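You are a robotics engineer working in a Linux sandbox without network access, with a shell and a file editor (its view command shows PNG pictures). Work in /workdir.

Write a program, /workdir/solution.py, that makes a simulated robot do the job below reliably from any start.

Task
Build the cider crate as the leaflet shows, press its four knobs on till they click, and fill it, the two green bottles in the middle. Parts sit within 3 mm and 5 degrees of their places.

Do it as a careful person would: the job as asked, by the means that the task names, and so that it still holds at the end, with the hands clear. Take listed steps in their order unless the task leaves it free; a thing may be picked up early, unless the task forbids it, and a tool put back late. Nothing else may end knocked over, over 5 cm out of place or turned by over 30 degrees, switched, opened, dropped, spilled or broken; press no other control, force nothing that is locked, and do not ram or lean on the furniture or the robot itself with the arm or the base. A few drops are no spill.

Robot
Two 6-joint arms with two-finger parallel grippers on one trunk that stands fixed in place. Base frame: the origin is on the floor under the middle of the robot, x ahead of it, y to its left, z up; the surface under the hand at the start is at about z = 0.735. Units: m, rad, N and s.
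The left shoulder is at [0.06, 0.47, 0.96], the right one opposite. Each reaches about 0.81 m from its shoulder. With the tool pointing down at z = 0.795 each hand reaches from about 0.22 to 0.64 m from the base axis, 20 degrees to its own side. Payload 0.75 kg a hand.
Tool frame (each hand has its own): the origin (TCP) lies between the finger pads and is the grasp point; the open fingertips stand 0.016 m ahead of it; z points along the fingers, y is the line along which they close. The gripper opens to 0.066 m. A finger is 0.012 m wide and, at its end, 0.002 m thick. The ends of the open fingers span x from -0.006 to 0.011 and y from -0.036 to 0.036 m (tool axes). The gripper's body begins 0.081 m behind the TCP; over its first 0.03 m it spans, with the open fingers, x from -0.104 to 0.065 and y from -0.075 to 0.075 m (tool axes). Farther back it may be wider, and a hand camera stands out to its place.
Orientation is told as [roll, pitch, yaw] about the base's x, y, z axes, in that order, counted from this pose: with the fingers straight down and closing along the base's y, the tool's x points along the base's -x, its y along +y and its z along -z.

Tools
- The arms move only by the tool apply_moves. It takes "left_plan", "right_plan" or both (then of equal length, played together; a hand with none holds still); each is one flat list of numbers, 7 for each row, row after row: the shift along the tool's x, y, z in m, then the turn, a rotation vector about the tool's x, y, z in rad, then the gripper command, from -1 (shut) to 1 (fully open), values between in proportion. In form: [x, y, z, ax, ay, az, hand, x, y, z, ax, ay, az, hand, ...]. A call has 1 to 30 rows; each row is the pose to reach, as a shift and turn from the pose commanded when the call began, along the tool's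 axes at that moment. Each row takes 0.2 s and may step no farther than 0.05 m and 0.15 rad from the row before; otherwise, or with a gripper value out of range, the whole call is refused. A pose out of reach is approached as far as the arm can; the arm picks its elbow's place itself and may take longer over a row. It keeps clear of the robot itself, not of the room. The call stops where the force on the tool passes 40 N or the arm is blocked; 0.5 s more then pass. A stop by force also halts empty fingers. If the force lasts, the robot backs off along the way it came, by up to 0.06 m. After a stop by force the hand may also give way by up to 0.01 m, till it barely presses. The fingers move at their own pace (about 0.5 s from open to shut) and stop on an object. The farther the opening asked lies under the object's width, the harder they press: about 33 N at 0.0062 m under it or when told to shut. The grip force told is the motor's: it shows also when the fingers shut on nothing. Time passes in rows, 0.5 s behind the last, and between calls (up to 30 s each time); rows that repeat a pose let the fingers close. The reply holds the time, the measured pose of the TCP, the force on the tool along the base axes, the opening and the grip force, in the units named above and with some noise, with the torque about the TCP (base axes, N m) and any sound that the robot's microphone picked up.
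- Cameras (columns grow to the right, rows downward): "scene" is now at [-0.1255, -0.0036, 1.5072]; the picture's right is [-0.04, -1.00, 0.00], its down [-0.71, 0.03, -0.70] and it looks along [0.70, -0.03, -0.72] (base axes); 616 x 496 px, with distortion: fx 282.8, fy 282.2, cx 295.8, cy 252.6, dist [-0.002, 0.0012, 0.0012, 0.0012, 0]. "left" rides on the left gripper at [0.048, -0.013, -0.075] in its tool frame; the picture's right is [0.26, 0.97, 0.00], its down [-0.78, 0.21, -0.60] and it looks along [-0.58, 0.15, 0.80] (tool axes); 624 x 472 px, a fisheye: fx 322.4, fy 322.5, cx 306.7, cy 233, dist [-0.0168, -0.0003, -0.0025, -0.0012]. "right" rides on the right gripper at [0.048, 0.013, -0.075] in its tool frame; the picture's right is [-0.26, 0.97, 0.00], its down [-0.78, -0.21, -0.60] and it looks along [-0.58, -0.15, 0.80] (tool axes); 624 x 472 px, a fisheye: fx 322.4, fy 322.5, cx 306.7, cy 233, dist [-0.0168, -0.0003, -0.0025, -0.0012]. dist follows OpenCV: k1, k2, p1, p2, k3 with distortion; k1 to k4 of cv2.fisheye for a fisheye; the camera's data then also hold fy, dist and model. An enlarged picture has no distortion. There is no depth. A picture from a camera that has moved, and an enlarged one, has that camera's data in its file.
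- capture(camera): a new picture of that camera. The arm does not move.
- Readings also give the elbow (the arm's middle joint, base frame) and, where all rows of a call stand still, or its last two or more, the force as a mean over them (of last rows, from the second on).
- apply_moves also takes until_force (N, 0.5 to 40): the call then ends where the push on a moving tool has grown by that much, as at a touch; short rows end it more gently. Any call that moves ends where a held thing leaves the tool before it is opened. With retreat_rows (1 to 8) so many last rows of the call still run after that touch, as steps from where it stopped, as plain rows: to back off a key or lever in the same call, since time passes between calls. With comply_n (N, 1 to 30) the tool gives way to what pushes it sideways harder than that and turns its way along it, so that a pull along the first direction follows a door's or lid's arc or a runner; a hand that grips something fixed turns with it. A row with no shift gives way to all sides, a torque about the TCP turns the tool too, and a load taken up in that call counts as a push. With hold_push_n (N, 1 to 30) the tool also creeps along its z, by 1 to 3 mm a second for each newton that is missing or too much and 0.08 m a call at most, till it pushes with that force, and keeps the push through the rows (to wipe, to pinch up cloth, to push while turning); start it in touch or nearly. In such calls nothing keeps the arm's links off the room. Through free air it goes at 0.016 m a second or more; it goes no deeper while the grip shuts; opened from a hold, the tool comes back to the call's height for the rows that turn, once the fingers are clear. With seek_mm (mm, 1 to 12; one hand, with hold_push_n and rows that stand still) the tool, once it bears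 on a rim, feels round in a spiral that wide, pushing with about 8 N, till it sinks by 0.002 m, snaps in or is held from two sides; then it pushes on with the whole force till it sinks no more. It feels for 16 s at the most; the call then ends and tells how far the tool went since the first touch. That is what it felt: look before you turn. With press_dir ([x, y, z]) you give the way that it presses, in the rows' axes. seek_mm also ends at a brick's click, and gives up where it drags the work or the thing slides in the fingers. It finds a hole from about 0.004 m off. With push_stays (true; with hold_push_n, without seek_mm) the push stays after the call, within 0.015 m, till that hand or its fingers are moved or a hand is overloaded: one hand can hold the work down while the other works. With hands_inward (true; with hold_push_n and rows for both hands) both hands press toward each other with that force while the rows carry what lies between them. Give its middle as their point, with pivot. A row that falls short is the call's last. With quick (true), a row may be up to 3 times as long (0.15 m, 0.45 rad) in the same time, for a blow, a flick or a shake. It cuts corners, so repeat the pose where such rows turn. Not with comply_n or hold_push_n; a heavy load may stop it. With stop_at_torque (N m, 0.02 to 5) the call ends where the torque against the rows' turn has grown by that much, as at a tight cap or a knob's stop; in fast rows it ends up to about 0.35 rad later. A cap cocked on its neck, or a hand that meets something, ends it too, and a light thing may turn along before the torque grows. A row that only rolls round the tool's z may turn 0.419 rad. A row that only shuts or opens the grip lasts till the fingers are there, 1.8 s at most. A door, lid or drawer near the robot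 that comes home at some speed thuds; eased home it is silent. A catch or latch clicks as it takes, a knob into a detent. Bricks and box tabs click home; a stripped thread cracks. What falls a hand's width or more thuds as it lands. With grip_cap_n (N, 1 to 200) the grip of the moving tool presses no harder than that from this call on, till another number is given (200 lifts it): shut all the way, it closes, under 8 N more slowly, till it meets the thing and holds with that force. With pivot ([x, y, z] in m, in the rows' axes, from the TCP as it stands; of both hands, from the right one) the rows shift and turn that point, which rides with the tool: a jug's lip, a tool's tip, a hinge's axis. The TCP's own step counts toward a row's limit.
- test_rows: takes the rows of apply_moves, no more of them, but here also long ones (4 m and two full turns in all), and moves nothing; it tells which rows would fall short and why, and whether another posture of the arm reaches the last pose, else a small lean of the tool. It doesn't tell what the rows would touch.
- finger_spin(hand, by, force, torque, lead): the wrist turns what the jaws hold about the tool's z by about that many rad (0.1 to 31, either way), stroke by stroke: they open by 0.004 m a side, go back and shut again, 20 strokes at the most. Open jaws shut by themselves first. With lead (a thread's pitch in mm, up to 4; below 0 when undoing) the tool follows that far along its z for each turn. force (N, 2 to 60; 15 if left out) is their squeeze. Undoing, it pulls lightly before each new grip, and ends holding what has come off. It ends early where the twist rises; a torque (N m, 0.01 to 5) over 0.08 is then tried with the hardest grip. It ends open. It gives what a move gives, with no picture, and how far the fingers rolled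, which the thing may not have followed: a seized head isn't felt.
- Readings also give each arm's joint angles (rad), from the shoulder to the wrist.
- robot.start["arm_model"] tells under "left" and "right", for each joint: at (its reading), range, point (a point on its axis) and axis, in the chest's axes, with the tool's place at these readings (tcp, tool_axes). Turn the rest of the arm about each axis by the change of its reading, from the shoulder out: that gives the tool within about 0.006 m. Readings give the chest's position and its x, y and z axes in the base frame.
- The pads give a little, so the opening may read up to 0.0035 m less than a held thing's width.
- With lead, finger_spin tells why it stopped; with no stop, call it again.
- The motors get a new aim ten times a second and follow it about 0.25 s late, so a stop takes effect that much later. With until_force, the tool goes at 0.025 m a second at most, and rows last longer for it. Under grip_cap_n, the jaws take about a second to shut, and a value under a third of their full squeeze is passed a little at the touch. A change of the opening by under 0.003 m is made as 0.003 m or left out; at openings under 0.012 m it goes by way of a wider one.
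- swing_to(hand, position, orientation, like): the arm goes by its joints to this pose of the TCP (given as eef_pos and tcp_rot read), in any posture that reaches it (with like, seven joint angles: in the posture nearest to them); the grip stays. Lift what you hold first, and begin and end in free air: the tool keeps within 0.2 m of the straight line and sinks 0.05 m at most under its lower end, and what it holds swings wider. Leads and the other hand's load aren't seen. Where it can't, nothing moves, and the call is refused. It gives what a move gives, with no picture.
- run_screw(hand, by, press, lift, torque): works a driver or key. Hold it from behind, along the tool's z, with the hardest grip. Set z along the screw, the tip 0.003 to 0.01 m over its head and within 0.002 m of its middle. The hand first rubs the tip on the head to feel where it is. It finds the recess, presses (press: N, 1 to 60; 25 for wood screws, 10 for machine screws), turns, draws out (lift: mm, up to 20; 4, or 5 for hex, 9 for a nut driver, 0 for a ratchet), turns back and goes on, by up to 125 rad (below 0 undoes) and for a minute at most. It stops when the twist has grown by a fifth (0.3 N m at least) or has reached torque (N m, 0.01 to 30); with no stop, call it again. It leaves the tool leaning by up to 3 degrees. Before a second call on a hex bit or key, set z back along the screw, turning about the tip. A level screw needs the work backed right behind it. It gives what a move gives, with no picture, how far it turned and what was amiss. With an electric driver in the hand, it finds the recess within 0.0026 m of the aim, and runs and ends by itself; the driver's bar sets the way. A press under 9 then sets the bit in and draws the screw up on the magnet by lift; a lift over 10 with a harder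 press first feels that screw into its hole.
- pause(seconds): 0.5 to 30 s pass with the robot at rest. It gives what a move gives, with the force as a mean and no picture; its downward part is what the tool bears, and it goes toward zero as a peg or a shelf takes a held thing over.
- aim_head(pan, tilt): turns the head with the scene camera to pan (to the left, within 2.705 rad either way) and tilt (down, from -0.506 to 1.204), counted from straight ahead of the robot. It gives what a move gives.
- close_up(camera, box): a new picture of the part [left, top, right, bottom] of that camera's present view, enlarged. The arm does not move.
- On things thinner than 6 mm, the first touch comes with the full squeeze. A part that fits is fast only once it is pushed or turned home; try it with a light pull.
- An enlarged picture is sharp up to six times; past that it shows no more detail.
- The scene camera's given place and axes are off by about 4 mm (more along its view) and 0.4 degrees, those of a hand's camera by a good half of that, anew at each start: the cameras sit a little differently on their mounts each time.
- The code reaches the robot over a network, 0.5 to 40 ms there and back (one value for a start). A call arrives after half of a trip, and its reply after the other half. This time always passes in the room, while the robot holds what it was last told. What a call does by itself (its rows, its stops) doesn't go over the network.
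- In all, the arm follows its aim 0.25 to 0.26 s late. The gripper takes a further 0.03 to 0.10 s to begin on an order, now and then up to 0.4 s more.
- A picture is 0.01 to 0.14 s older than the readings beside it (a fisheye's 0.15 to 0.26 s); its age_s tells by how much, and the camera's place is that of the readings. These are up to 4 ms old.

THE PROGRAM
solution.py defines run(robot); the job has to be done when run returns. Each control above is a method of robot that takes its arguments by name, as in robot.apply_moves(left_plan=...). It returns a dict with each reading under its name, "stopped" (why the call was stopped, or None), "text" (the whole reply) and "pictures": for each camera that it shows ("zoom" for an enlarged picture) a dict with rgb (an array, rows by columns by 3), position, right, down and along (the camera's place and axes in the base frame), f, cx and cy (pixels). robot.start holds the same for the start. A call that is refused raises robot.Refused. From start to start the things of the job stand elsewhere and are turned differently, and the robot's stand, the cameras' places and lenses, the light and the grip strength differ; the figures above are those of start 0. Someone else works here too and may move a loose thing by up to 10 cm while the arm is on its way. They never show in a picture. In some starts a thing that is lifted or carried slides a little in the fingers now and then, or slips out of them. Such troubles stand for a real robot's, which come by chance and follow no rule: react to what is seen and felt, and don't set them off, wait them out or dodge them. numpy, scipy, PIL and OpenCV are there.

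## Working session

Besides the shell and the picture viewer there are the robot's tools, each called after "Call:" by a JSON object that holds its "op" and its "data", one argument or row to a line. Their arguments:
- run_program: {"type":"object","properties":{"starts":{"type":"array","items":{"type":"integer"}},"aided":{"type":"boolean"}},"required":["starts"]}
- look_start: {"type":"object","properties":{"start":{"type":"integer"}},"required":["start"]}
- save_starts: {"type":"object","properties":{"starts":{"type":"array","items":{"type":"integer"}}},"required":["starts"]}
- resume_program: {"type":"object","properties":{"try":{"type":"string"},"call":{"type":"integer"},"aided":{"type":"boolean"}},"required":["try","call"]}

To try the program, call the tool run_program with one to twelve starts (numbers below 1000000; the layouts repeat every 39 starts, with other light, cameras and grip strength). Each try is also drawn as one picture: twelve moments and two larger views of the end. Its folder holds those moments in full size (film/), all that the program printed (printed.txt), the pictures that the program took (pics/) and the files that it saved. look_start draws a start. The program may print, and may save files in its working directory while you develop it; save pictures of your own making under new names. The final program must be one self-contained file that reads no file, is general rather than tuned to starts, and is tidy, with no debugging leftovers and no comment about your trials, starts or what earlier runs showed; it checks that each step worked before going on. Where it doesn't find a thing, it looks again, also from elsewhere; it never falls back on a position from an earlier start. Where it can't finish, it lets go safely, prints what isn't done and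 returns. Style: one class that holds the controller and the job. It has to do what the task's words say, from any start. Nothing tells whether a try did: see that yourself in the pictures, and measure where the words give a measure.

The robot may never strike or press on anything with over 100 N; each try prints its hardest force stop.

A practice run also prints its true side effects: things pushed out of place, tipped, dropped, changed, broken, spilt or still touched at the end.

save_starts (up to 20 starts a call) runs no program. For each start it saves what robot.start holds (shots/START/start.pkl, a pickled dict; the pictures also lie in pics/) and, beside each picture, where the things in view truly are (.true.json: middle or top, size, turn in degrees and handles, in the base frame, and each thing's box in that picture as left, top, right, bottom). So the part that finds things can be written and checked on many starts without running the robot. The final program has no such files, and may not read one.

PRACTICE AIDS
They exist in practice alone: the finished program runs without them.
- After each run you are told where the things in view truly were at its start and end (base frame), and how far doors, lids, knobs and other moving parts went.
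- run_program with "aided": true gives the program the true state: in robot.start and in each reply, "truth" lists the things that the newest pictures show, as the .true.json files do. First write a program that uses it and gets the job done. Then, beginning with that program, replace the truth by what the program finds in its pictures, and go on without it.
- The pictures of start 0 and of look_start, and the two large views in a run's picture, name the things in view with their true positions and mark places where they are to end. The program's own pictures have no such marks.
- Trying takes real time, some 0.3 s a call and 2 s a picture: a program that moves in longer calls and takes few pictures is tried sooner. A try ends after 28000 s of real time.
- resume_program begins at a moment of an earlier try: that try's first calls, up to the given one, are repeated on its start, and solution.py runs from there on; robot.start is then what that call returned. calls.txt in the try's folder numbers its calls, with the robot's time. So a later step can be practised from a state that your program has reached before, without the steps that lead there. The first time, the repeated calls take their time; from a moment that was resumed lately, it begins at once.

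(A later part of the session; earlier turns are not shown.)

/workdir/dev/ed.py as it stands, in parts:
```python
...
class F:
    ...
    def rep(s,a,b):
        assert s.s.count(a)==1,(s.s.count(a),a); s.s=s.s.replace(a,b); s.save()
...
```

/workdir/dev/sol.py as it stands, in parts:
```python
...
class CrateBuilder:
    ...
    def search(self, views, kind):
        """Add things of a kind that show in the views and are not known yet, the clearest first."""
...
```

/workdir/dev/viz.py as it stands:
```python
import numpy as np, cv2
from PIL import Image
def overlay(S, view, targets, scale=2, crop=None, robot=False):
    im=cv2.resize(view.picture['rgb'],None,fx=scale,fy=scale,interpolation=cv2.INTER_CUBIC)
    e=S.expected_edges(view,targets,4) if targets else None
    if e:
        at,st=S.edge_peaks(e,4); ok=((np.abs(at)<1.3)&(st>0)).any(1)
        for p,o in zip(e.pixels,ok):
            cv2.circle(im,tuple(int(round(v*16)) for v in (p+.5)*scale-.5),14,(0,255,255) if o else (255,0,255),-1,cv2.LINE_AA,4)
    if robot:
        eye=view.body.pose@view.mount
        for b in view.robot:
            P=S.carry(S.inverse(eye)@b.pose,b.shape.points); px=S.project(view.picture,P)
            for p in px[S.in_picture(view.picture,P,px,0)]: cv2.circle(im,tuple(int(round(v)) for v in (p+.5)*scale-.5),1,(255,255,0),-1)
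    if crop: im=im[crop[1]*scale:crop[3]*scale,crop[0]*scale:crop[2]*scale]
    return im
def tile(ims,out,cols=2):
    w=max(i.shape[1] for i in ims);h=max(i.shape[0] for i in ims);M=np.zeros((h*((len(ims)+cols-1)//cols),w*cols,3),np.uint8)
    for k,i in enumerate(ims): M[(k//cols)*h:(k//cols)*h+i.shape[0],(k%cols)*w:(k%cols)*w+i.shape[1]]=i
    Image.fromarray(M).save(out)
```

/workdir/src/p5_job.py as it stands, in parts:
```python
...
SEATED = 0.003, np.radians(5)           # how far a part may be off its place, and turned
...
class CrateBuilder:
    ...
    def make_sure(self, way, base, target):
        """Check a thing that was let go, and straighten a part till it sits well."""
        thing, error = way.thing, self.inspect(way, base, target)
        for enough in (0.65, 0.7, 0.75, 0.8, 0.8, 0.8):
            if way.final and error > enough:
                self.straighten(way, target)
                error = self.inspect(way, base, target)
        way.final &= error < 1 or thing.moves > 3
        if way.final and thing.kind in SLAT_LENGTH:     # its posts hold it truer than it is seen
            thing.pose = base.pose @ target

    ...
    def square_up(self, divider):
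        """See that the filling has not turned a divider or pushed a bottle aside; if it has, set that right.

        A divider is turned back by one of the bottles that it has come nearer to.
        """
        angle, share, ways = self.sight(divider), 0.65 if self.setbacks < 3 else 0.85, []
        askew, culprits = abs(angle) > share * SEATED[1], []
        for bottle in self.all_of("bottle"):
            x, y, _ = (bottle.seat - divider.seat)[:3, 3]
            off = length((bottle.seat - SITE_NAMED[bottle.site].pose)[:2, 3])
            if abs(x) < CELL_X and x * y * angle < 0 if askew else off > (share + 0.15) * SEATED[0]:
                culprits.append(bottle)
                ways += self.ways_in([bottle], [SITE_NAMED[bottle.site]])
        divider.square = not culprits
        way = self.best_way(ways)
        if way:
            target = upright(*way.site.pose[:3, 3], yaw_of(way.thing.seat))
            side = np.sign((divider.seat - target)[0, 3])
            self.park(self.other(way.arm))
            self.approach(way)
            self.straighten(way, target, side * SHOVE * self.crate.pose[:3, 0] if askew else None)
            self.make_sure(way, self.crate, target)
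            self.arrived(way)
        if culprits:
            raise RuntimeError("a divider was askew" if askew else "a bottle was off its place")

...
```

```bash
cd /workdir && cat dev/t27.py && python dev/t27.py 'runs/04[234]_*' | tail -30; cat dev/x3.py; cat dev/dbg.py
```

```text
"final bottle offsets: model vs truth"
import sys,pickle,glob,numpy as np
sys.path[:0]=['/workdir/dev']
from sol import *
rows=[]
for d in sorted(sum([glob.glob(a) for a in sys.argv[1:]],[])):
    S=pickle.load(open(sorted(glob.glob(d+'/state_*.pkl'))[-1],'rb')); crate=S['crate']
    B=[t for t in S['things'] if t.kind=='bottle' and t.site]
    if len(B)<6: continue
    T=pickle.load(open(sorted(glob.glob(d+'/truth_*.pkl'))[-1],'rb')); c=[t for t in T if t['name']=='crate floor'][0]
    a=np.radians(c['yaw']); a=yaw_of(crate.pose)+wrap(a-yaw_of(crate.pose),np.pi)
    # refine the crate's pose with the slats
    P=[];Q=[]
    R=about(2,a)[:2,:2]; c0=np.array(c['centre'][:2]); seen=set()
    for t in T:
        if tuple(t['centre']) in seen: continue
        seen.add(tuple(t['centre'])); p=(np.array(t['centre'][:2])-c0)@R
        if 'slat' in t['name']: P.append(p); Q.append([np.sign(p[0])*POST_X,0] if 'short' in t['name'] else [0,np.sign(p[1])*POST_Y])
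    P=np.array(P);Q=np.array(Q); A=np.zeros((2*len(P),3)); A[0::2,0]=1;A[1::2,1]=1;A[0::2,2]=-Q[:,1];A[1::2,2]=Q[:,0]
    x=np.linalg.solve(A.T@A/.00045**2+np.diag([1/.0003**2,1/.0003**2,1/.005**2]),A.T@(P-Q).ravel()/.00045**2); x=np.clip(x,[-.0006,-.0006,-.009],[.0006,.0006,.009])
    c0=c0+R@x[:2]; R=about(2,a+x[2])[:2,:2]; seen=set()
    for t in T:
        if 'bottle' in t['name'] and tuple(t['centre']) not in seen:
            seen.add(tuple(t['centre'])); p=(np.array(t['centre'][:2])-c0)@R
            b=min(B,key=lambda b:length(b.seat[:2,3]-p)); site=SITE_NAMED[b.site].pose[:2,3]
            rows.append((int(d[-3:]),*(1e3*site),*(1e3*(b.seat[:2,3]-site)),*(1e3*(p-site))))
r=np.array(rows); np.set_printoptions(precision=2,suppress=True,linewidth=160)
s=np.sign(r[:,1:3]); e=r[:,5:7]-r[:,3:5]
print(len(r),'model rms',r[:,3:5].std(0),'truth rms',r[:,5:7].std(0),'diff rms',e.std(0),'outward bias diff',(e*s).sum(0)/np.abs(s).sum(0),'outward truth',(r[:,5:7]*s).sum(0)/np.abs(s).sum(0))
print('slope truth on model',(r[:,3:5]*r[:,5:7]).sum(0)/(r[:,3:5]**2).sum(0))
for k in np.argsort(-length(r[:,5:7]))[:12]: print(r[k],'%.2f %.2f'%(length(r[k,3:5]),length(r[k,5:7])))
for x in (-68,0,68):
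  for y in (-34,34):
    m=(np.abs(r[:,1]-x)<1)&(np.abs(r[:,2]-y)<1); print(x,y,m.sum(),r[m,3:].mean(0))
170 model rms [0.87 0.86] truth rms [1.01 0.9 ] diff rms [0.62 0.53] outward bias diff [0.17 0.18] outward truth [ 0.22 -0.03]
slope truth on model [0.93 0.86]
[216.    68.   -34.     1.82   0.86   3.54   0.11] 2.02 3.54
[207.     0.   -34.     1.89   0.37   2.79  -0.66] 1.92 2.87
[220.     0.   -34.     0.66  -1.19   1.71  -1.61] 1.36 2.34
[211.     0.    34.    -0.76   1.62  -0.48   2.29] 1.79 2.34
[229.   -68.   -34.     1.26  -0.93   1.91  -1.27] 1.56 2.30
[214.     0.   -34.     0.63   0.73   1.83   1.35] 0.96 2.28
[235.    68.   -34.    -0.03  -1.7    1.13  -1.96] 1.70 2.26
[204.    68.    34.    -1.55  -0.51  -1.98  -1.05] 1.63 2.24
[230.     0.   -34.     1.43   1.74   1.75   1.38] 2.25 2.23
[224.    68.    34.    -0.29   2.01  -0.7    2.1 ] 2.03 2.22
[235.     0.   -34.    -1.71  -0.72  -1.92  -0.77] 1.85 2.07
[228.   -68.    34.     1.67   0.37   1.29   1.56] 1.71 2.03
-68 -34 25 [ 0.19  0.01  0.02 -0.23]
-68 34 26 [-0.2  -0.3  -0.34 -0.07]
0 -34 34 [-0.1   0.2   0.09  0.12]
0 34 34 [-0.22 -0.22 -0.34 -0.05]
68 -34 28 [0.22 0.44 0.56 0.15]
68 34 23 [-0.08 -0.01 -0.07  0.07]
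RESUME = None
def run(robot):
    b=Debug(robot)
    try:
        if RESUME: b.load('/workdir/runs/'+RESUME)
        b.run()
        b.keep()
    except Exception: print(traceback.format_exc()[-700:])
    finally: b.end()
import os, pickle, sys, time, traceback
sys.path.insert(0, '/workdir/dev')
import viz
np.set_printoptions(precision=1, suppress=True, linewidth=200)
S = Record(**globals())
LOG = open('log.txt', 'w', buffering=1)
MOVES = open('moves.pkl', 'wb')
def sc(r, t): return '%d/%d %.2f' % (np.trace(r.found[id(t)]), np.trace(r.expected[id(t)]), agreement(r, t))
def mm(a): return np.round(1e3*np.asarray(a), 1)
def where(T): return '(%.4f %.4f %.4f yaw %.1f tilt %.1f)' % (*T[:3,3], np.degrees(yaw_of(T)), np.degrees(min(tilt_of(T), np.pi-tilt_of(T))))
class Spy:
    def __init__(s, r): s.r = r; s.start = r.start; s.Refused = r.Refused; s.n = 0; s.last = r.start; s.spent = 0; s.truth = []
    def __getattr__(s, name):
        def f(**k):
            s.n += 1; t = time.time(); out = getattr(s.r, name)(**k); s.spent += time.time() - t
            if 'time' in out: s.last = out
            if out.get('truth') and name in ('capture', 'close_up'): s.truth += out['truth']['things'] if isinstance(out['truth'], dict) else out['truth']
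            if out.get('stopped'): print('   !! call', s.n, name, 'STOPPED', out['stopped'], file=LOG)
            for line in out.get('text', '').split('\n'):
                if any(w in line.lower() for w in ('sound', 'heard', 'microphone', 'click', 'thud')): print('   ~~ call', s.n, line, [k for k in out if not k.startswith(('left', 'right'))], file=LOG)
            return out
        return f
class Debug(CrateBuilder):
    def __init__(s, robot): super().__init__(Spy(robot)); s.t0 = time.time()
    def note(s, reply):
        super().note(reply)
        for n, a in s.arms.items(): a.force = np.array(reply[n + '_contact_force'])
    def say(s, *a): print('[%d %.0fs]' % (s.robot.n, s.robot.last['time']), *a, file=LOG)
    def send(s, arm, commands, **options):
        q = arm.joints; r = super().send(arm, commands, **options)
        pickle.dump(dict(n=s.robot.n, arm=arm.name, q0=q, q=arm.joints, aims=joints_of(arm, np.array(commands)), F=arm.force, T=r[arm.name+'_torque'], load=arm.load, stopped=r['stopped'], opening=arm.opening, grip=r[arm.name+'_gripper_force']), MOVES); MOVES.flush()
        return r
    def follow(s, arm, joints, free=True, push=0.0):
        r = super().follow(arm, joints, free, push); T = true_tool(arm, np.array(joints[-1]), arm.errors)
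        s.say('     ', arm.name[0], len(joints), 'rows' if free else 'ROWS', 'z %.1f' % (1e3*(arm.hand.pose[2,3]-TABLE)), 'miss', mm(arm.hand.pose[:3,3]-T[:3,3]), mm(turn_of(arm.hand.pose @ inverse(T))), 'F', arm.force, 'open %.1f' % (1e3*arm.opening), *(['push', push] if push else []))
        return r
    def lower(s, arm, frame, goal, stops, span):
        n = s.robot.n; h = super().lower(arm, frame, goal, stops, span); here = arm.hand.pose @ frame
        s.say('    lower', s.robot.n - n, 'calls, ends', mm((here-goal)[:3,3]), mm(turn_of(here @ inverse(goal))))
        return h
    def look(s, arm, beliefs=(), scene=()):
        h = arm.hand.pose; bodies = [x for x in s.parts() if any(x is b.body or x is b.base for b in beliefs)]; old = [b.pose for b in bodies]
        before = pickle.dumps((s.things, s.arms, s.head, s.crate, arm.name, beliefs)); s.robot.truth = []; r = super().look(arm, beliefs, scene)
        if s.robot.truth: pickle.dump(s.robot.truth, open('truth_%04d.pkl' % s.robot.n, 'wb'))
        pickle.dump((before, [v.picture for v in r.views]), open('look_%04d.pkl' % s.robot.n, 'wb'))
        bad = [t.kind + ' ' + sc(r, t) for t in s.parts() if refuted(r, t)]
        s.say('    look', arm.name[0], 'hand', mm(arm.hand.pose[:3,3]-h[:3,3]), mm(turn_of(arm.hand.pose @ inverse(h))), sc(r, arm.hand),
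              'all %d/%d' % (np.trace(sum(r.found.values())), np.trace(sum(r.expected.values()))), *(['REFUTED', bad] if bad else []))
        for b, o in zip(bodies, old):
            s.say('         ', b.kind, mm((b.pose-o)[:3,3]), mm(turn_of(b.pose @ inverse(o))), 'sd', mm(np.sqrt(np.diag(r.scatter[id(b)]))[:3]), sc(r, b))
        viz.tile([viz.overlay(S, v, s.parts() + [arm.hand], 1) for v in r.views], 'look_%04d.jpg' % s.robot.n, len(r.views))
        return r
    def transfer(s, way):
        s.say('WAY', way.arm.name, way.thing.kind, way.site.name if way.site else '-', '' if way.final else 'RELAY', 'cost %.1f lean %.0f' % (way.cost, 180-np.degrees(tilt_of(way.grip))), where(way.thing.pose), where(way.goal))
        super().transfer(way)
        if way.site: s.say('PLACED', way.thing.kind, way.final)
    def inspect(s, way, base, target):
        r = super().inspect(way, base, target); e = inverse(base.pose @ target) @ way.thing.pose
        s.say('INSPECT', way.thing.kind, '%.2f' % r, mm(e[:3,3]), np.degrees(turn_of(e))); return r
    def straighten(s, way, target, shove=None): s.say('STRAIGHTEN', '' if shove is None else 'SHOVE'); super().straighten(way, target, shove)
    def sight(s, d):
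        r = super().sight(d); s.say('SIGHT', d.site, '%.1f' % np.degrees(r)); return r
    def rub(s, arm, t, shift):
        p = t.pose; s.say('DRAG', t.kind, t.on_edge, where(p), mm(shift)); super().rub(arm, t, shift); s.say('DRAGGED', t.on_edge, where(t.pose), any(t is o for o in s.things))
    def press(s, knob):
        s.say('PRESS', knob.site)
        try: super().press(knob)
        finally: s.say('PRESSED', knob.pressed)
    def rehearse(s, st, p, lim):
        t = time.time(); r = super().rehearse(st, p, lim); s.scores.append('%s%.0f' % ('P' * int(p), r)); return r
    def choose_station(s, n):
        s.scores = []; r = super().choose_station(n)
        if n > 8: s.say('STATION', 'passing' * int(s.passing), where(s.station), '%.1f' % r, len(s.scores), ' '.join(s.scores[:6]))
        return r
    def recover(s):
        try: super().recover()
        except Exception as e: s.say('TROUBLE in recover', repr(e)); raise
    def table_views(s):
        before = pickle.dumps((s.things, s.arms, s.head, s.crate)); v = super().table_views()
        pickle.dump((before, [x.picture for x in v]), open('table_%04d.pkl' % s.robot.n, 'wb')); return v
    def keep(s): pickle.dump({k: v for k, v in vars(s).items() if k != 'robot' and not callable(v)}, open('state_%04d.pkl' % s.robot.n, 'wb'))
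    def advance(s):
        s.keep()
        try: super().advance()
        except Exception as e: s.say('TROUBLE', repr(e), '' if isinstance(e, RuntimeError) else traceback.format_exc()); raise
    def load(s, f):
        vars(s).update(pickle.load(open(f, 'rb'))); s.robot.n = int(f[-8:-4]); s.t0 = time.time()
        s.room = {site.name: room_in_crate(site.kind, site.pose, site.step) for site in SITES}
        for t in s.things: t.on_edge = getattr(t, 'on_edge', False); t.square = getattr(t, 'square', False); t.shape = SHAPES[(t.glass or t.kind) + ' on edge' * t.on_edge]
        for a in s.arms.values(): a.failures = getattr(a, 'failures', [])
        ride_along(s.things)
    def survey(s):
        old = list(s.things); P = [t.pose for t in old]
        try: super().survey()
        finally: s.say('SURVEY head', mm(twist(inverse(s.head_belief.expected) @ s.head.pose)), 'new', [(t.kind, where(t.pose)) for t in s.things if t.kind != 'rack' and not any(t is o for o in old)] if old else len(s.things), 'gone', [(o.kind, where(p)) for o, p in zip(old, P) if o.kind != 'rack' and not any(t is o for t in s.things)],
                       'moved', [(o.kind, mm((o.pose-p)[:2,3]).tolist()) for o, p in zip(old, P) if length((o.pose-p)[:2,3]) > .003 and not o.carrier], 'missing', s.missing())
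    def end(s):
        print(*['  %s %s %s %s' % (t.kind, t.glass or '', t.site or '', where(t.pose)) for t in s.things], sep='\n', file=open('things.txt', 'w'))
        print('real %.0f s, in calls %.0f s; open sites %d' % (time.time()-s.t0, s.robot.spent, len(s.open_sites())))
```

```bash
cd /workdir && python - <<'E'
import glob,re,collections,numpy as np
d=collections.defaultdict(list)
for f in glob.glob('runs/04[234]_*/log.txt'):
    L=open(f).read().split('\n'); final=False
    for l in L:
        if ' WAY ' in l: final='RELAY' not in l; first=True
        m=re.search(r'INSPECT (\w+) ([\d.]+)',l)
        if m and final:
            d[m[1],first].append(float(m[2])); first=False
for k,v in sorted(d.items()):
    v=np.array(v); print(k,len(v),'q50,75,90,95',np.percentile(v,[50,75,90,95]).round(2),'>.55',(v>.55).sum(),'>.65',(v>.65).sum())
E
grep -h TROUBLE runs/04[234]_*/log.txt | sed 's/^\[[^]]*\] //' | cut -c1-110 | sed 's/[0-9.]\+/N/g' | sort | uniq -c | sort -rn
```

```text
('bottle', False) 69 q50,75,90,95 [0.49 0.64 0.78 0.98] >.55 25 >.65 16
('bottle', True) 204 q50,75,90,95 [0.43 0.62 0.88 0.99] >.55 67 >.65 46
('divider', True) 72 q50,75,90,95 [0.19 0.24 0.3  0.31] >.55 0 >.65 0
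('long', True) 142 q50,75,90,95 [0.26 0.31 0.34 0.35] >.55 0 >.65 0
('short', True) 142 q50,75,90,95 [0.24 0.28 0.31 0.34] >.55 0 >.65 0
     10 TROUBLE RuntimeError('a bottle was off its place') 
      9 TROUBLE RuntimeError('the left arm was stopped: stopped in row N (left hand): the held thing left the tool; th
      8 TROUBLE RuntimeError('there is no way to bring a short to its place') 
      7 TROUBLE RuntimeError('the right arm was stopped: stopped in row N (right hand): the held thing left the tool; 
      7 TROUBLE RuntimeError('a long is not where it was') 
      6 TROUBLE in recover RuntimeError('the crate is not to be seen')
      6 TROUBLE RuntimeError('a bottle is not where it was') 
      4 TROUBLE RuntimeError('a short is not where it was') 
      3 TROUBLE RuntimeError('a knob does not click') 
      2 TROUBLE RuntimeError('the left arm was stopped: stopped in row N (left hand): the held thing left the tool; t
      2 TROUBLE RuntimeError('the fingers did not get down round a long') 
      2 TROUBLE RuntimeError('a crate is not where it was') 
      1 TROUBLE RuntimeError('the left arm has no way to [N N N]') 
      1 TROUBLE RuntimeError('the fingers did not get down round a crate') 
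      1 TROUBLE RuntimeError('a bottle does not go down') 
```

```bash
cd /workdir && python - <<'E'
import sys
sys.path.insert(0,'/workdir/dev')
from ed import *
f=F('src/p5_job.py')
f.rep("for enough in (0.65, 0.7, 0.75, 0.8, 0.8, 0.8):","for enough in (0.55, 0.62, 0.7, 0.75, 0.8, 0.8):")
f.rep("off > (share + 0.15) * SEATED[0]","off > (share + 0.1) * SEATED[0]")
E
cat dev/ed.py dev/mk.py; grep -n "enough in\|share + 0" src/p5_job.py; cat src/p1_geometry.py
```

```text
"tiny edit helper: from ed import *; f=F('src/..'); f.rep(a,b); f.between(a,b,new); f.save()"
class F:
    def __init__(s,p): s.p='/workdir/'+p; s.s=open(s.p).read()
    def rep(s,a,b):
        assert s.s.count(a)==1,(s.s.count(a),a); s.s=s.s.replace(a,b); s.save()
    def between(s,a,b,new):
        i=s.s.index(a); j=s.s.index(b,i+1) if b else len(s.s); s.s=s.s[:i]+new+s.s[j:]; s.save()
    def save(s): open(s.p,'w').write(s.s)
"concatenate the parts into dev/sol.py (importable) ; with args: also write solution.py with the extra dev files appended"
import sys,glob
src=''.join(open(f).read() for f in sorted(glob.glob('/workdir/src/p*.py')))
open('/workdir/dev/sol.py','w').write(src)
if len(sys.argv)>1:
    open('/workdir/solution.py','w').write(src+''.join('\n\n'+open(f'/workdir/dev/{n}.py').read() for n in sys.argv[1:] if n!='final'))
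909:        for enough in (0.55, 0.62, 0.7, 0.75, 0.8, 0.8):
967:            if abs(x) < CELL_X and x * y * angle < 0 if askew else off > (share + 0.1) * SEATED[0]:
"""Build the cider crate with two soft arms, guided by a model that is fitted to the pictures.

Every part has a model made of blocks and cones. The same models predict the edges that a
camera should see (to measure poses), and tell whether a hand has room (to plan moves).
Lengths are in metres, angles in radians; a pose is a 4 x 4 matrix in the base frame.
"""
from contextlib import suppress
from copy import copy, deepcopy
from functools import lru_cache
from itertools import product
from types import SimpleNamespace as Record

import cv2
import numpy as np
from scipy.optimize import linear_sum_assignment
from scipy.spatial.transform import Rotation

TABLE = 0.735
HANDS = ("left", "right")
UP = np.array([0.0, 0.0, 1.0])
DOWN = np.diag([-1.0, 1.0, -1.0])       # tool axes at roll = pitch = yaw = 0
EDGE_NOISE = 1.5                        # pixels; generous, since neighbouring samples err alike

# The kit. A part's origin is the middle of its underside, its x runs along its length.
FLOOR_TOP, BOARD_TOP, POST_TOP = 0.014, 0.0735, 0.100
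POST_X, POST_Y, SLOT_X, CELL_X, CELL_Y = 0.110, 0.076, 0.034, 0.068, 0.034
SLAT_WIDTH, SLAT_HEIGHT = 0.022, 0.018
SLAT_LENGTH = {"long": 0.246, "short": 0.178}
DIVIDER_HEIGHT, RACK_BED = 0.060, 0.008
KNOB_HEIGHT, KNOB_RADIUS = 0.024, 0.011
BOTTLE_HEIGHT, BOTTLE_RADIUS = 0.169, 0.0276

# Rough colours in top light; only the sense of the step across an edge is relied on.
RED, WOOD, POST, GREEN = (106, 70, 70), (222, 196, 142), (190, 143, 95), (88, 155, 118)
WHITE, YELLOW, HOLE = (225, 225, 228), (222, 190, 70), (30, 25, 18)
GOLD, BRASS = (225, 192, 105), (165, 125, 50)
BROWN_GLASS, GREEN_GLASS, RACK, METAL = (66, 34, 26), (42, 72, 40), (125, 88, 58), (48, 48, 56)


# ---------------------------------------------------------------- poses

def turn(vector):
    return Rotation.from_rotvec(np.asarray(vector, float)).as_matrix()


def turn_of(matrix):
    return Rotation.from_matrix(matrix[:3, :3]).as_rotvec()


def about(axis, angles):
    """Rotations about the x (0), y (1) or z (2) axis."""
    angles = np.asarray(angles, float)
    a, b = (axis + 1) % 3, (axis + 2) % 3
    result = np.zeros(angles.shape + (3, 3))
    result[..., axis, axis] = 1
    result[..., a, a] = result[..., b, b] = np.cos(angles)
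    result[..., b, a], result[..., a, b] = np.sin(angles), -np.sin(angles)
    return result


def pose(place=(0, 0, 0), axes=np.eye(3)):
    place = np.asarray(place, float)
    result = np.zeros(np.broadcast_shapes(place.shape[:-1], axes.shape[:-2]) + (4, 4))
    result[..., :3, :3], result[..., :3, 3], result[..., 3, 3] = axes, place, 1
    return result


def upright(x, y, z, yaw=0.0):
    return pose(np.stack(np.broadcast_arrays(x, y, z), -1), about(2, yaw))


def inverse(a):
    return pose(-a[:3, :3].T @ a[:3, 3], a[:3, :3].T)


def carry(a, points):
    """Points of a frame in the frame above it; with many poses, all points for each of them."""
    place = a[:3, 3] if a.ndim == 2 else a[..., None, :3, 3]
    return np.asarray(points, float) @ a[..., :3, :3].swapaxes(-1, -2) + place


def shifted(a, by):
    return pose(a[..., :3, 3] + by, a[..., :3, :3])


def raised(a, by):
    return shifted(a, np.multiply.outer(by, UP))


def twist(a):
    return np.concatenate([a[:3, 3], turn_of(a)])


def untwist(six):
    return pose(six[:3], turn(six[3:]))


def yaw_of(a):
    """Heading of a pose, taken from its y axis so that it also holds for a leaning tool."""
    return np.arctan2(-a[..., 0, 1], a[..., 1, 1])


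def tilt_of(a):
    return np.arccos(np.clip(a[..., 2, 2], -1, 1))


def wrap(angle, period=2 * np.pi):
    return (angle + period / 2) % period - period / 2


def length(vectors):
    return np.linalg.norm(vectors, axis=-1)


def unit(vectors):
    return vectors / np.maximum(length(vectors), 1e-12)[..., None]


# ---------------------------------------------------------------- shapes

CORNERS = np.array(list(product((0, 1), repeat=3)))
BLOCK_EDGES = [(a, b) for a in range(8) for b in range(a) if a ^ b in (1, 2, 4)]
BLOCK_FACES = [np.flatnonzero(CORNERS[:, axis] == side) for axis in range(3) for side in (0, 1)]


def block(low, high, colour):
    """A box between two opposite corners."""
    return np.where(CORNERS, np.maximum(low, high), np.minimum(low, high)).astype(float), colour


def wedge(first, second, colour):
    """A block between two level rectangles, each given as (x0, x1, y0, y1, z)."""
    ends = (first, second)
    return np.array([(ends[k][i], ends[k][2 + j], ends[k][4]) for i, j, k in CORNERS]), colour


def lathe(profile, colour, x=0.0, y=0.0):
    """A body round an upright axis, from (radius, height) points, as a list of cones."""
    return [(x, y, z0, max(z1, z0 + 1e-4), r0, r1, *colour)
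            for (r0, z0), (r1, z1) in zip(profile, profile[1:])]


def shape(blocks=(), cones=()):
    """Collect blocks and cones with their face planes and with samples along their edges."""
    cones = np.array(cones, float).reshape(-1, 9)
    normals, offsets, points, tangents = [], [], [np.zeros((0, 3))], [np.zeros((0, 3))]
    for corners, _ in blocks:
        for face in BLOCK_FACES:
            a, b, c, d = corners[face]
            normal = unit(np.cross(d - a, c - b))
            normal *= np.sign(normal @ (corners[face].mean(0) - corners.mean(0)))
            normals.append(normal)
            offsets.append((corners @ normal).max())
        for a, b in BLOCK_EDGES:
            span = corners[b] - corners[a]
            count = int(round(length(span) / 0.004))
            points.append(corners[a] + np.outer((np.arange(count) + 0.5) / max(count, 1), span))
            tangents.append(np.tile(unit(span), (count, 1)))
    rims = {(x, y, round(z, 3), r): z for x, y, z0, z1, r0, r1 in cones[:, :6]
            for z, r in ((z0, r0), (z1, r1)) if r > 0.002}
    for (x, y, _, radius), z in rims.items():
        angle = np.linspace(0, 2 * np.pi, int(10 + radius * 1100), endpoint=False)
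        cos, sin, flat = np.cos(angle), np.sin(angle), np.zeros_like(angle)
        points.append(np.stack([x + radius * cos, y + radius * sin, z + flat], 1))
        tangents.append(np.stack([-sin, cos, flat], 1))
    points = np.concatenate(points)
    low, high = points.min(0), points.max(0)
    return Record(normals=np.reshape(normals, (-1, 6, 3)), offsets=np.reshape(offsets, (-1, 6)),
                  colours=np.array([colour for _, colour in blocks], float), cones=cones,
                  corners=[corners for corners, _ in blocks], points=points,
                  tangents=np.concatenate(tangents), low=low, high=high,
                  middle=(low + high) / 2, radius=length(high - low) / 2 + 0.002)


def slat_shape(kind, colour):
    half, width = SLAT_LENGTH[kind] / 2, SLAT_WIDTH / 2
    holes = [cone for x in (0.013 - half, half - 0.013) for profile in
             ([(0, -0.0002), (0.0055, -0.0001)], [(0.0055, SLAT_HEIGHT), (0, SLAT_HEIGHT)])
             for cone in lathe(profile, HOLE, x)]
    return shape([block((-half, -width, 0), (half, width, SLAT_HEIGHT), colour)], holes)


def slat_on_edge(kind, colour):
    half, width = SLAT_LENGTH[kind] / 2, SLAT_HEIGHT / 2
    return shape([block((-half, -width, 0), (half, width, SLAT_WIDTH), colour)])


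def crate_shape():
    waist = BOARD_TOP - 0.030
    blocks = [block((-0.125, -0.09, 0), (0.125, 0.09, FLOOR_TOP), WOOD),
              block((-0.098, -0.003, FLOOR_TOP), (0.098, 0.003, waist), WOOD)]
    blocks += [block((a, -0.003, waist), (b, 0.003, BOARD_TOP), WOOD)
               for a, b in ((-0.098, -0.0376), (-0.0304, 0.0304), (0.0376, 0.098))]
    post = [(0.005, FLOOR_TOP), (0.005, POST_TOP - 0.004), (0.0025, POST_TOP), (0, POST_TOP)]
    return shape(blocks, [cone for x in (-POST_X, POST_X) for y in (-POST_Y, POST_Y)
                          for cone in lathe(post, POST, x, y)])


def bottle_shape(colour):
    glass = [(0.026, 0), (BOTTLE_RADIUS, 0.003), (BOTTLE_RADIUS, 0.0985), (0.0144, 0.130),
             (0.0122, 0.140), (0.012, 0.1617)]
    cap = [(0, 0.1616), (0.0139, 0.1617), (0.0137, 0.1684), (0, BOTTLE_HEIGHT)]
    return shape(cones=lathe(glass, colour) + lathe(cap[:3], BRASS) + lathe(cap[2:], GOLD))


SHAPES = {
    "crate": crate_shape(),
    "long": slat_shape("long", WOOD),
    "short": slat_shape("short", GREEN),
    "long on edge": slat_on_edge("long", WOOD),
    "short on edge": slat_on_edge("short", GREEN),
    "divider": shape([block((-0.064, -0.003, 0.030), (0.064, 0.003, DIVIDER_HEIGHT), WHITE),
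                      block((-0.064, -0.003, 0), (-0.0036, 0.003, 0.030), WHITE),
                      block((0.0036, -0.003, 0), (0.064, 0.003, 0.030), WHITE)]),
    "knob": shape(cones=lathe([(0, 0), (KNOB_RADIUS, 0), (KNOB_RADIUS, 0.0197),
                               (0.007, KNOB_HEIGHT), (0, KNOB_HEIGHT)], YELLOW)),
    "brown": bottle_shape(BROWN_GLASS),
    "green": bottle_shape(GREEN_GLASS),
    "rack": shape([block((-0.035, -0.048, 0), (0.035, 0.048, RACK_BED), RACK)] +
                  [block((x - 0.005, -0.043, RACK_BED), (x + 0.005, 0.043, 0.023), RACK)
                   for x in (-0.022, 0.022)]),
    "leaflet": shape([wedge((-0.212, 0.212, 0, 0.164, 0), (-0.212, 0.212, 0.156, 0.164, 0.26), WHITE)]),
}


@lru_cache(maxsize=None)
def hand_shape(opening_mm):
    """The fingers, their rail, the wrist, the camera and its housing, in the tool frame."""
    blocks = [block((-0.024, -0.075, -0.115), (0.030, 0.075, -0.081), METAL),
              block((-0.024, -0.026, -0.215), (0.028, 0.026, -0.115), METAL),
              block((-0.106, -0.028, -0.135), (-0.024, 0.028, -0.081), METAL),
              block((0.030, -0.030, -0.115), (0.066, 0.030, -0.066), METAL)]
    sections = np.array([(-0.0014, 0.0085, 0, 0.0018, 0.016), (-0.0125, 0.020, 0.0017, 0.014, -0.030),
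                         (-0.017, 0.024, 0.002, 0.036, -0.046), (-0.024, 0.027, 0.002, 0.042, -0.081)])
    sections[:, 2:4] += opening_mm / 2000
    fingers = [wedge(*(sections[k:k + 2] * (1, 1, side, side, 1)), METAL)
               for k in range(3) for side in (-1, 1)]
    form = shape(fingers + blocks)
    exact = form.points[:, 2] > -0.018      # only the fingers' ends are modelled well enough to fit
    form.points, form.tangents = form.points[exact], form.tangents[exact]
    return form


def link_shape(span, half_width):
    return shape([block((-half_width, -half_width, -0.03), (half_width, half_width, span), METAL)])


def body_of(form, where, kind=None):
    """A rigid body. One with a carrier rides along with it, at its seat in the carrier's frame."""
    return Record(kind=kind, shape=form, pose=where, carrier=None, seat=None,
                  glass=None, on_edge=False, site=None, moves=0, pressed=False, square=False)


def ride_along(bodies):
    for body in bodies:
        if body.carrier:
            body.pose = body.carrier.pose @ body.seat


def hit_shape(form, origin, rays):
    """Distance, shape-frame normal and colour where each ray first meets the shape."""
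    depth = np.full(len(rays), np.inf)
    normal, colour = np.zeros((len(rays), 3)), np.zeros((len(rays), 3))
    index = np.arange(len(rays))
    with np.errstate(divide="ignore", invalid="ignore"):
        if len(form.normals):
            slope = (rays @ form.normals.reshape(-1, 3).T).reshape(len(rays), -1, 6)
            reach = (form.offsets - form.normals @ origin) / slope
            entries = np.where(slope < 0, reach, -np.inf)
            enter, leave = entries.max(2), np.where(slope >= 0, reach, np.inf).min(2)
            enter = np.where((enter < leave) & (enter > 0), enter, np.inf)
            best = enter.argmin(1)
            depth, colour = enter[index, best], form.colours[best]
            normal = form.normals[best, entries[index, best].argmax(1)]
        if len(form.cones):
            x, y, z0, z1, r0, r1 = form.cones[:, :6].T
            flare = (r1 - r0) / (z1 - z0)
            ox, oy, radius = origin[0] - x, origin[1] - y, r0 + flare * (origin[2] - z0)
            dx, dy, dz = rays[:, :1], rays[:, 1:2], rays[:, 2:]
            a = dx * dx + dy * dy - (flare * dz) ** 2
            b = ox * dx + oy * dy - flare * dz * radius
            root = np.sqrt(b * b - a * (ox * ox + oy * oy - radius * radius))
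            reach = np.stack([(-b - root) / a, (-b + root) / a])
            z = origin[2] + reach * dz
            reach = np.where((z >= z0) & (z <= z1) & (reach > 0), reach, np.inf).min(0)
            best = reach.argmin(1)
            reach = reach[index, best]
            nearer = np.flatnonzero(reach < depth)
            best = best[nearer]
            radial = unit(origin[:2] + reach[nearer, None] * rays[nearer, :2] - form.cones[best, :2])
            normal[nearer] = unit(np.column_stack([radial, -flare[best]]))
            depth[nearer], colour[nearer] = reach[nearer], form.cones[best, 6:]
    return depth, normal, colour


def cast(bodies, origin, rays, rims=None):
    """Distance, shaded colour and body number (-1: the table) that each ray meets first.

    rims is a map of the heights below which the bodies form pits, which are the darker the deeper.
    """
    depth = np.where(rays[:, 2] < -1e-6, (TABLE - origin[2]) / np.minimum(rays[:, 2], -1e-6), 9.0)
    colour, owner = np.tile(np.array(RED, float), (len(rays), 1)), np.full(len(rays), -1)
    for number, body in enumerate(bodies):
        to_middle = carry(body.pose, body.shape.middle) - origin
        along = rays @ to_middle
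        near = np.flatnonzero(to_middle @ to_middle - along ** 2 < body.shape.radius ** 2)
        if not len(near):
            continue
        axes = body.pose[:3, :3]
        reach, normal, paint = hit_shape(body.shape, carry(inverse(body.pose), origin),
                                         rays[near] @ axes)
        won = reach < depth[near]
        light = 0.68 + 0.32 * (normal[won] @ axes[2])
        near = near[won]
        if rims is not None:
            points = origin + reach[won, None] * rays[near] + 0.004 * normal[won] @ axes.T
            light *= 0.15 + 0.85 * np.exp(np.minimum(points[:, 2] - read_map(rims, points), 0) / 0.015)
        depth[near], colour[near], owner[near] = reach[won], paint[won] * light[:, None], number
    return depth, colour, owner


def outline(form, eye):
    """Samples of all edges of a shape, with the flanks of its cones as seen from the eye."""
    points, tangents = [form.points], [form.tangents]
    for x, y, z0, z1, r0, r1 in form.cones[form.cones[:, 3] - form.cones[:, 2] > 0.003, :6]:
        away = np.hypot(eye[0] - x, eye[1] - y)
        grazing = (r0 + (r1 - r0) / (z1 - z0) * (eye[2] - z0)) / max(away, 1e-6)
        if abs(grazing) < 1:
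            count = max(1, int((z1 - z0) / 0.003))
            for side in (-1, 1):
                angle = np.arctan2(eye[1] - y, eye[0] - x) + side * np.arccos(grazing)
                a, b = (np.array([x + r * np.cos(angle), y + r * np.sin(angle), z])
                        for r, z in ((r0, z0), (r1, z1)))
                points.append(a + np.outer((np.arange(count) + 0.5) / count, b - a))
                tangents.append(np.tile(unit(b - a), (count, 1)))
    return np.concatenate(points), np.concatenate(tangents)


# ---------------------------------------------------------------- cameras

def camera_pose(picture):
    axes = np.column_stack([picture["right"], picture["down"], picture["along"]])
    return pose(picture["position"], Rotation.from_matrix(axes).as_matrix())


def project(picture, points):
    """Pixels of points that are given in the camera's frame."""
    x, y, z = np.moveaxis(points, -1, 0)
    if picture.get("model") == "fisheye":
        radius = np.maximum(np.hypot(x, y), 1e-9)
        angle = np.minimum(np.arctan2(radius, z), 1.4)
        gain = angle * np.polyval([*picture["dist"][::-1], 1], angle * angle) / radius
        x, y = x * gain, y * gain
    else:
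        z = np.maximum(z, 1e-3)
        x, y = x / z, y / z
        if "dist" in picture:
            k1, k2, p1, p2, k3 = picture["dist"]
            square = np.minimum(x * x + y * y, 4.0)
            gain = np.polyval([k3, k2, k1, 1], square)
            x, y = (x * gain + 2 * p1 * x * y + p2 * (square + 2 * x * x),
                    y * gain + 2 * p2 * x * y + p1 * (square + 2 * y * y))
    return np.stack([picture["cx"] + picture["f"] * x,
                     picture["cy"] + picture.get("fy", picture["f"]) * y], -1)


def in_picture(picture, points, pixels, border=4):
    rows, columns = picture["rgb"].shape[:2]
    return ((pixels[..., 0] > border) & (pixels[..., 0] < columns - 1 - border) &
            (pixels[..., 1] > border) & (pixels[..., 1] < rows - 1 - border) &
            (points[..., 2] > 0.55 * length(points)))


def sample(image, pixels):
    """The image's values at a 2-d array of pixels."""
    return cv2.remap(image, pixels.astype(np.float32), None, cv2.INTER_LINEAR,
                     borderMode=cv2.BORDER_REPLICATE)


def hue(colours):
    """What is left of colours when their brightness is taken out; shade does not change it."""
    logs = 330 * np.log(colours + 25)
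    return logs - logs.mean(-1, keepdims=True)


def expected_edges(view, targets, reach):
    """The edges of the targets that a view should show, each with the evidence across it.

    The evidence is the picture's colour step, in the sense that the model predicts, at every
    pixel within `reach` of the predicted place.
    """
    eye = view.body.pose @ view.mount
    back, origin = inverse(eye), eye[:3, 3]
    parts = [outline(body.shape, carry(inverse(body.pose), origin)) for body in targets]
    owner = np.concatenate([np.full(len(p), k) for k, (p, _) in enumerate(parts)])
    local = np.concatenate([p for p, _ in parts])
    points = np.concatenate([carry(b.pose, p) for b, (p, _) in zip(targets, parts)])
    tangents = np.concatenate([t @ b.pose[:3, :3].T for b, (_, t) in zip(targets, parts)])
    rays, away = unit(points - origin), length(points - origin)
    across = np.cross(rays, tangents)
    seen = carry(back, points)
    keep = np.flatnonzero(in_picture(view.picture, seen, project(view.picture, seen)) &
                          (length(across) > 0.25))
    bodies = view.things + view.robot
    keep = keep[cast(bodies, origin, rays[keep])[0] > away[keep] - 0.001]
    aside = unit(across[keep]) * 2.0 / view.picture["f"]
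    sides = [cast(bodies, origin, unit(rays[keep] + sign * aside), view.rims) for sign in (1, -1)]
    contrast, tint = sides[0][1] - sides[1][1], hue(sides[0][1]) - hue(sides[1][1])
    tint *= length(tint)[:, None] > 40
    clearness = np.maximum(length(contrast), length(tint))
    usable = (clearness > 28) & (np.minimum(sides[0][0], sides[1][0]) > away[keep] - 0.012)
    others = [link for link in view.robot if all(link is not body for body in targets)]
    for sign in (1, -1):
        depth, _, link = cast(others, origin, unit(rays[keep] + sign * 4 * aside))
        usable &= (link < 0) | (depth > away[keep] - 0.003)
    keep, aside, contrast, tint, clearness = (values[usable] for values in (keep, aside, contrast, tint, clearness))
    if not len(keep):
        return None
    pixels = project(view.picture, seen[keep])
    along = unit(project(view.picture, carry(back, points[keep] + 1e-4 * tangents[keep])) - pixels)
    normals = along[:, ::-1] * (1, -1)
    outward = project(view.picture, carry(back, points[keep] + 1e-2 * aside)) - pixels
    normals *= np.sign((outward * normals).sum(1))[:, None]
    line = pixels[:, None] + np.arange(-reach - 1, reach + 2)[:, None] * normals[:, None]
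    colours = sum(sample(view.image, line + k * along[:, None]) for k in (-1.2, 0, 1.2)) / 3
    evidence = 0.0
    for values, sense, noise in ((colours, contrast, 0.0), (hue(colours), tint, 2.5)):
        steps = (values[:, 2:] - values[:, :-2]) / 2
        step = np.einsum("nsc,nc->ns", steps, unit(sense))
        evidence = np.maximum(evidence, (step - noise) * (step > 0.6 * length(steps)))
    return Record(view=view, owner=owner[keep], local=local[keep], pixels=pixels, normals=normals,
                  evidence=evidence, contrast=clearness, across=unit(aside),
                  worth=np.minimum(clearness / 110, 1) ** 2)


def edge_offsets(edges, targets, slots):
    """How far the model's edges now lie from where they were sampled, and the derivatives."""
    view = edges.view
    eye = view.body.pose @ view.mount
    poses = np.array([body.pose for body in targets])[edges.owner]
    points = np.einsum("nij,nj->ni", poses[:, :3, :3], edges.local) + poses[:, :3, 3]
    probes = carry(inverse(eye), points + np.vstack([np.zeros(3), 1e-5 * np.eye(3)])[:, None])
    moved = ((project(view.picture, probes) - edges.pixels) * edges.normals).sum(2)
    slope = ((moved[1:] - moved[0]) / 1e-5).T
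    jacobian = np.zeros((len(points), 6 * len(slots)))
    for number, body in [(-1, view.body), *enumerate(targets)]:
        if id(body) not in slots:
            body = body.carrier
        if id(body) in slots:
            rows = edges.owner == number if number >= 0 else slice(None)
            lever = np.cross(points[rows] - body.pose[:3, 3], slope[rows])
            change = np.hstack([slope[rows] @ body.pose[:3, :3], lever @ body.pose[:3, :3]])
            jacobian[rows, slots[id(body)]] += change if number >= 0 else -change
    return moved[0], jacobian


def belief(body, spread, base=None, expected=None):
    """A prior: the body's pose (relative to base, if given) with a spread along its own axes.

    The spread is six standard deviations or a covariance matrix.
    """
    if expected is None:
        expected = body.pose.copy() if base is None else inverse(base.pose) @ body.pose
    root = np.diag(spread) if np.ndim(spread) == 1 else np.linalg.cholesky(spread)
    return Record(body=body, base=base, expected=expected, weight=np.linalg.inv(root))


def belief_terms(beliefs, slots):
    """Information matrix and gradient of the priors."""
    size = 6 * len(slots)
    information, gradient = np.zeros((size, size)), np.zeros(size)
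    for prior in beliefs:
        relative = prior.body.pose if prior.base is None else inverse(prior.base.pose) @ prior.body.pose
        jacobian = np.zeros((6, size))
        if id(prior.body) in slots:
            jacobian[:, slots[id(prior.body)]] = np.eye(6)
        if id(prior.base) in slots:
            back = relative[:3, :3].T
            lever = back @ np.cross(relative[:3, 3], np.eye(3))
            jacobian[:, slots[id(prior.base)]] = -np.block([[back, lever], [np.zeros((3, 3)), back]])
        jacobian = prior.weight @ jacobian
        information += jacobian.T @ jacobian
        gradient += jacobian.T @ prior.weight @ twist(inverse(prior.expected) @ relative)
    return information, gradient


def edge_peaks(edges, reach):
    """Place and strength (0 to 1) of the local maxima of the evidence."""
    before, here, after = edges.evidence[:, :-2], edges.evidence[:, 1:-1], edges.evidence[:, 2:]
    strength = np.clip(here / (2.0 + 0.07 * edges.contrast[:, None]), 0, 1)
    strength *= (here > before) & (here >= after) & (strength > 0.3)
    refined = 0.5 * (before - after) / np.minimum(before - 2 * here + after, -1e-6)
    return np.arange(1 - reach, reach) + np.clip(refined, -0.5, 0.5), strength


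def search_step(views, targets, slots, beliefs, reach):
    """Coarse stage: the step of the free bodies after which most edges meet some evidence."""
    sets = [e for e in (expected_edges(view, targets, reach) for view in views) if e]
    if not sets:
        return np.zeros(6 * len(slots))
    jacobian = np.vstack([edge_offsets(edges, targets, slots)[1] for edges in sets])
    strength = np.vstack([edge_peaks(edges, reach)[1] for edges in sets]).astype(np.float32)
    worth = np.concatenate([edges.worth for edges in sets])[:, None]
    thinned = slice(None, None, 1 + len(strength) // 500)
    jacobian, strength, worth = jacobian[thinned], strength[thinned], worth[thinned]
    information, gradient = belief_terms(beliefs, slots)
    centre = -np.linalg.solve(information, gradient)
    mean, scatter = centre, 2.0 * np.linalg.inv(information)
    draws, rows = np.random.default_rng(0), np.arange(len(strength))[:, None]
    tries = np.zeros((1, len(mean)))
    for width in np.geomspace(reach / 5, 1.0, 7):
        distance = np.arange(strength.shape[1])
        closeness = np.exp(-0.5 * ((distance[:, None] - distance) / width) ** 2).astype(np.float32)
        support = np.pad(worth * np.minimum(strength @ closeness, 1), ((0, 0), (1, 1)))
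        tries = np.vstack([tries[:20], draws.multivariate_normal(mean, scatter, 1200, method="eigh")])
        columns = np.clip(np.rint(jacobian @ tries.T).astype(int) + reach, 0, 2 * reach)
        surprise = (((tries - centre) @ information) * (tries - centre)).sum(1)
        tries = tries[np.argsort(0.3 * surprise - support[rows, columns].sum(0))[:60]]
        mean, scatter = tries[:15].mean(0), 0.85 * np.cov(tries.T) + 0.15 * scatter
    return tries[0]


def fit_poses(views, targets, beliefs, reaches=(16,)):
    """Fit the bodies that have beliefs, so that the targets' edges match the views.

    Returns the covariance of each free body and, for each target, how many edge samples were
    expected and how many of them were found, with those of its riders. The counts are matrices,
    by the direction in which the samples hold the target; faint samples count for less.
    """
    free = list({id(body): body for prior in beliefs for body in (prior.base, prior.body) if body}.values())
    slots = {id(body): slice(6 * k, 6 * k + 6) for k, body in enumerate(free)}

    def take(step):
        for body in free:
            body.pose = body.pose @ untwist(step[slots[id(body)]])
        ride_along(body for body in targets if id(body) not in slots)

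    for reach in reaches:
        take(search_step(views, targets, slots, beliefs, reach))
    for reach, gates in ((8, (5, 4, 3, 2.5)), (4, (2.5, 2, 1.6, 1.6))):
        sets = [e for e in (expected_edges(view, targets, reach) for view in views) if e]
        peaks = [edge_peaks(edges, reach) for edges in sets]
        for gate in gates:
            information, gradient = belief_terms(beliefs, slots)
            expected, found = np.zeros((2, len(targets), 3, 3))
            for edges, (places, strengths) in zip(sets, peaks):
                moved, jacobian = edge_offsets(edges, targets, slots)
                misses = moved[:, None] - places
                weights = strengths * np.maximum(1 - (misses / gate) ** 2, 0) ** 2
                chosen = np.arange(len(moved)), weights.argmax(1)
                weighted = jacobian.T * weights[chosen] * edges.worth / EDGE_NOISE ** 2
                information += weighted @ jacobian
                gradient += weighted @ misses[chosen]
                holds = np.einsum("n,ni,nj->nij", edges.worth, edges.across, edges.across)
                np.add.at(expected, edges.owner, holds)
                np.add.at(found, edges.owner, holds * (weights[chosen] > 0.1)[:, None, None])
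            take(-np.linalg.solve(information, gradient))
    scatter = np.linalg.inv(information)
    groups = {id(body): [other is body or other.carrier is body for other in targets] for body in targets}
    return Record(expected={key: expected[group].sum(0) for key, group in groups.items()},
                  found={key: found[group].sum(0) for key, group in groups.items()},
                  scatter={key: scatter[slot, slot] for key, slot in slots.items()})


def refit(fit, group, starts, beliefs):
    """Fit the first body of a group anew from each start, and keep a pose that shows clearly better.

    beliefs is called at each start for the priors. Returns the fit that goes with the pose kept.
    """
    def support(result):
        return np.trace(result.found[id(body)] - 0.4 * result.expected[id(body)])

    body, views = group[0], fit.views
    best, place = support(fit) + 0.12 * np.trace(fit.expected[id(body)]) + 3, body.pose
    for body.pose in starts if agreement(fit, body) < 0.75 else ():
        ride_along(group[1:])
        other = fit_poses(views, group, beliefs(), (30, 12))
        if support(other) > best:
            fit, best, place = other, support(other), body.pose
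    body.pose = place
    return fit


def agreement(fit, body):
    """The share of a body's edges that were found, in the direction in which it is least."""
    found, expected = (counts[id(body)] + 3 * np.eye(3) for counts in (fit.found, fit.expected))
    return np.linalg.eigvals(np.linalg.solve(expected, found)).real.min()


def confirmed(fit, body):
    found, expected = np.trace(fit.found[id(body)]), np.trace(fit.expected[id(body)])
    return found > max(6, 0.5 * expected) and agreement(fit, body) > 0.42


def refuted(fit, body):
    return agreement(fit, body) < 0.33
```

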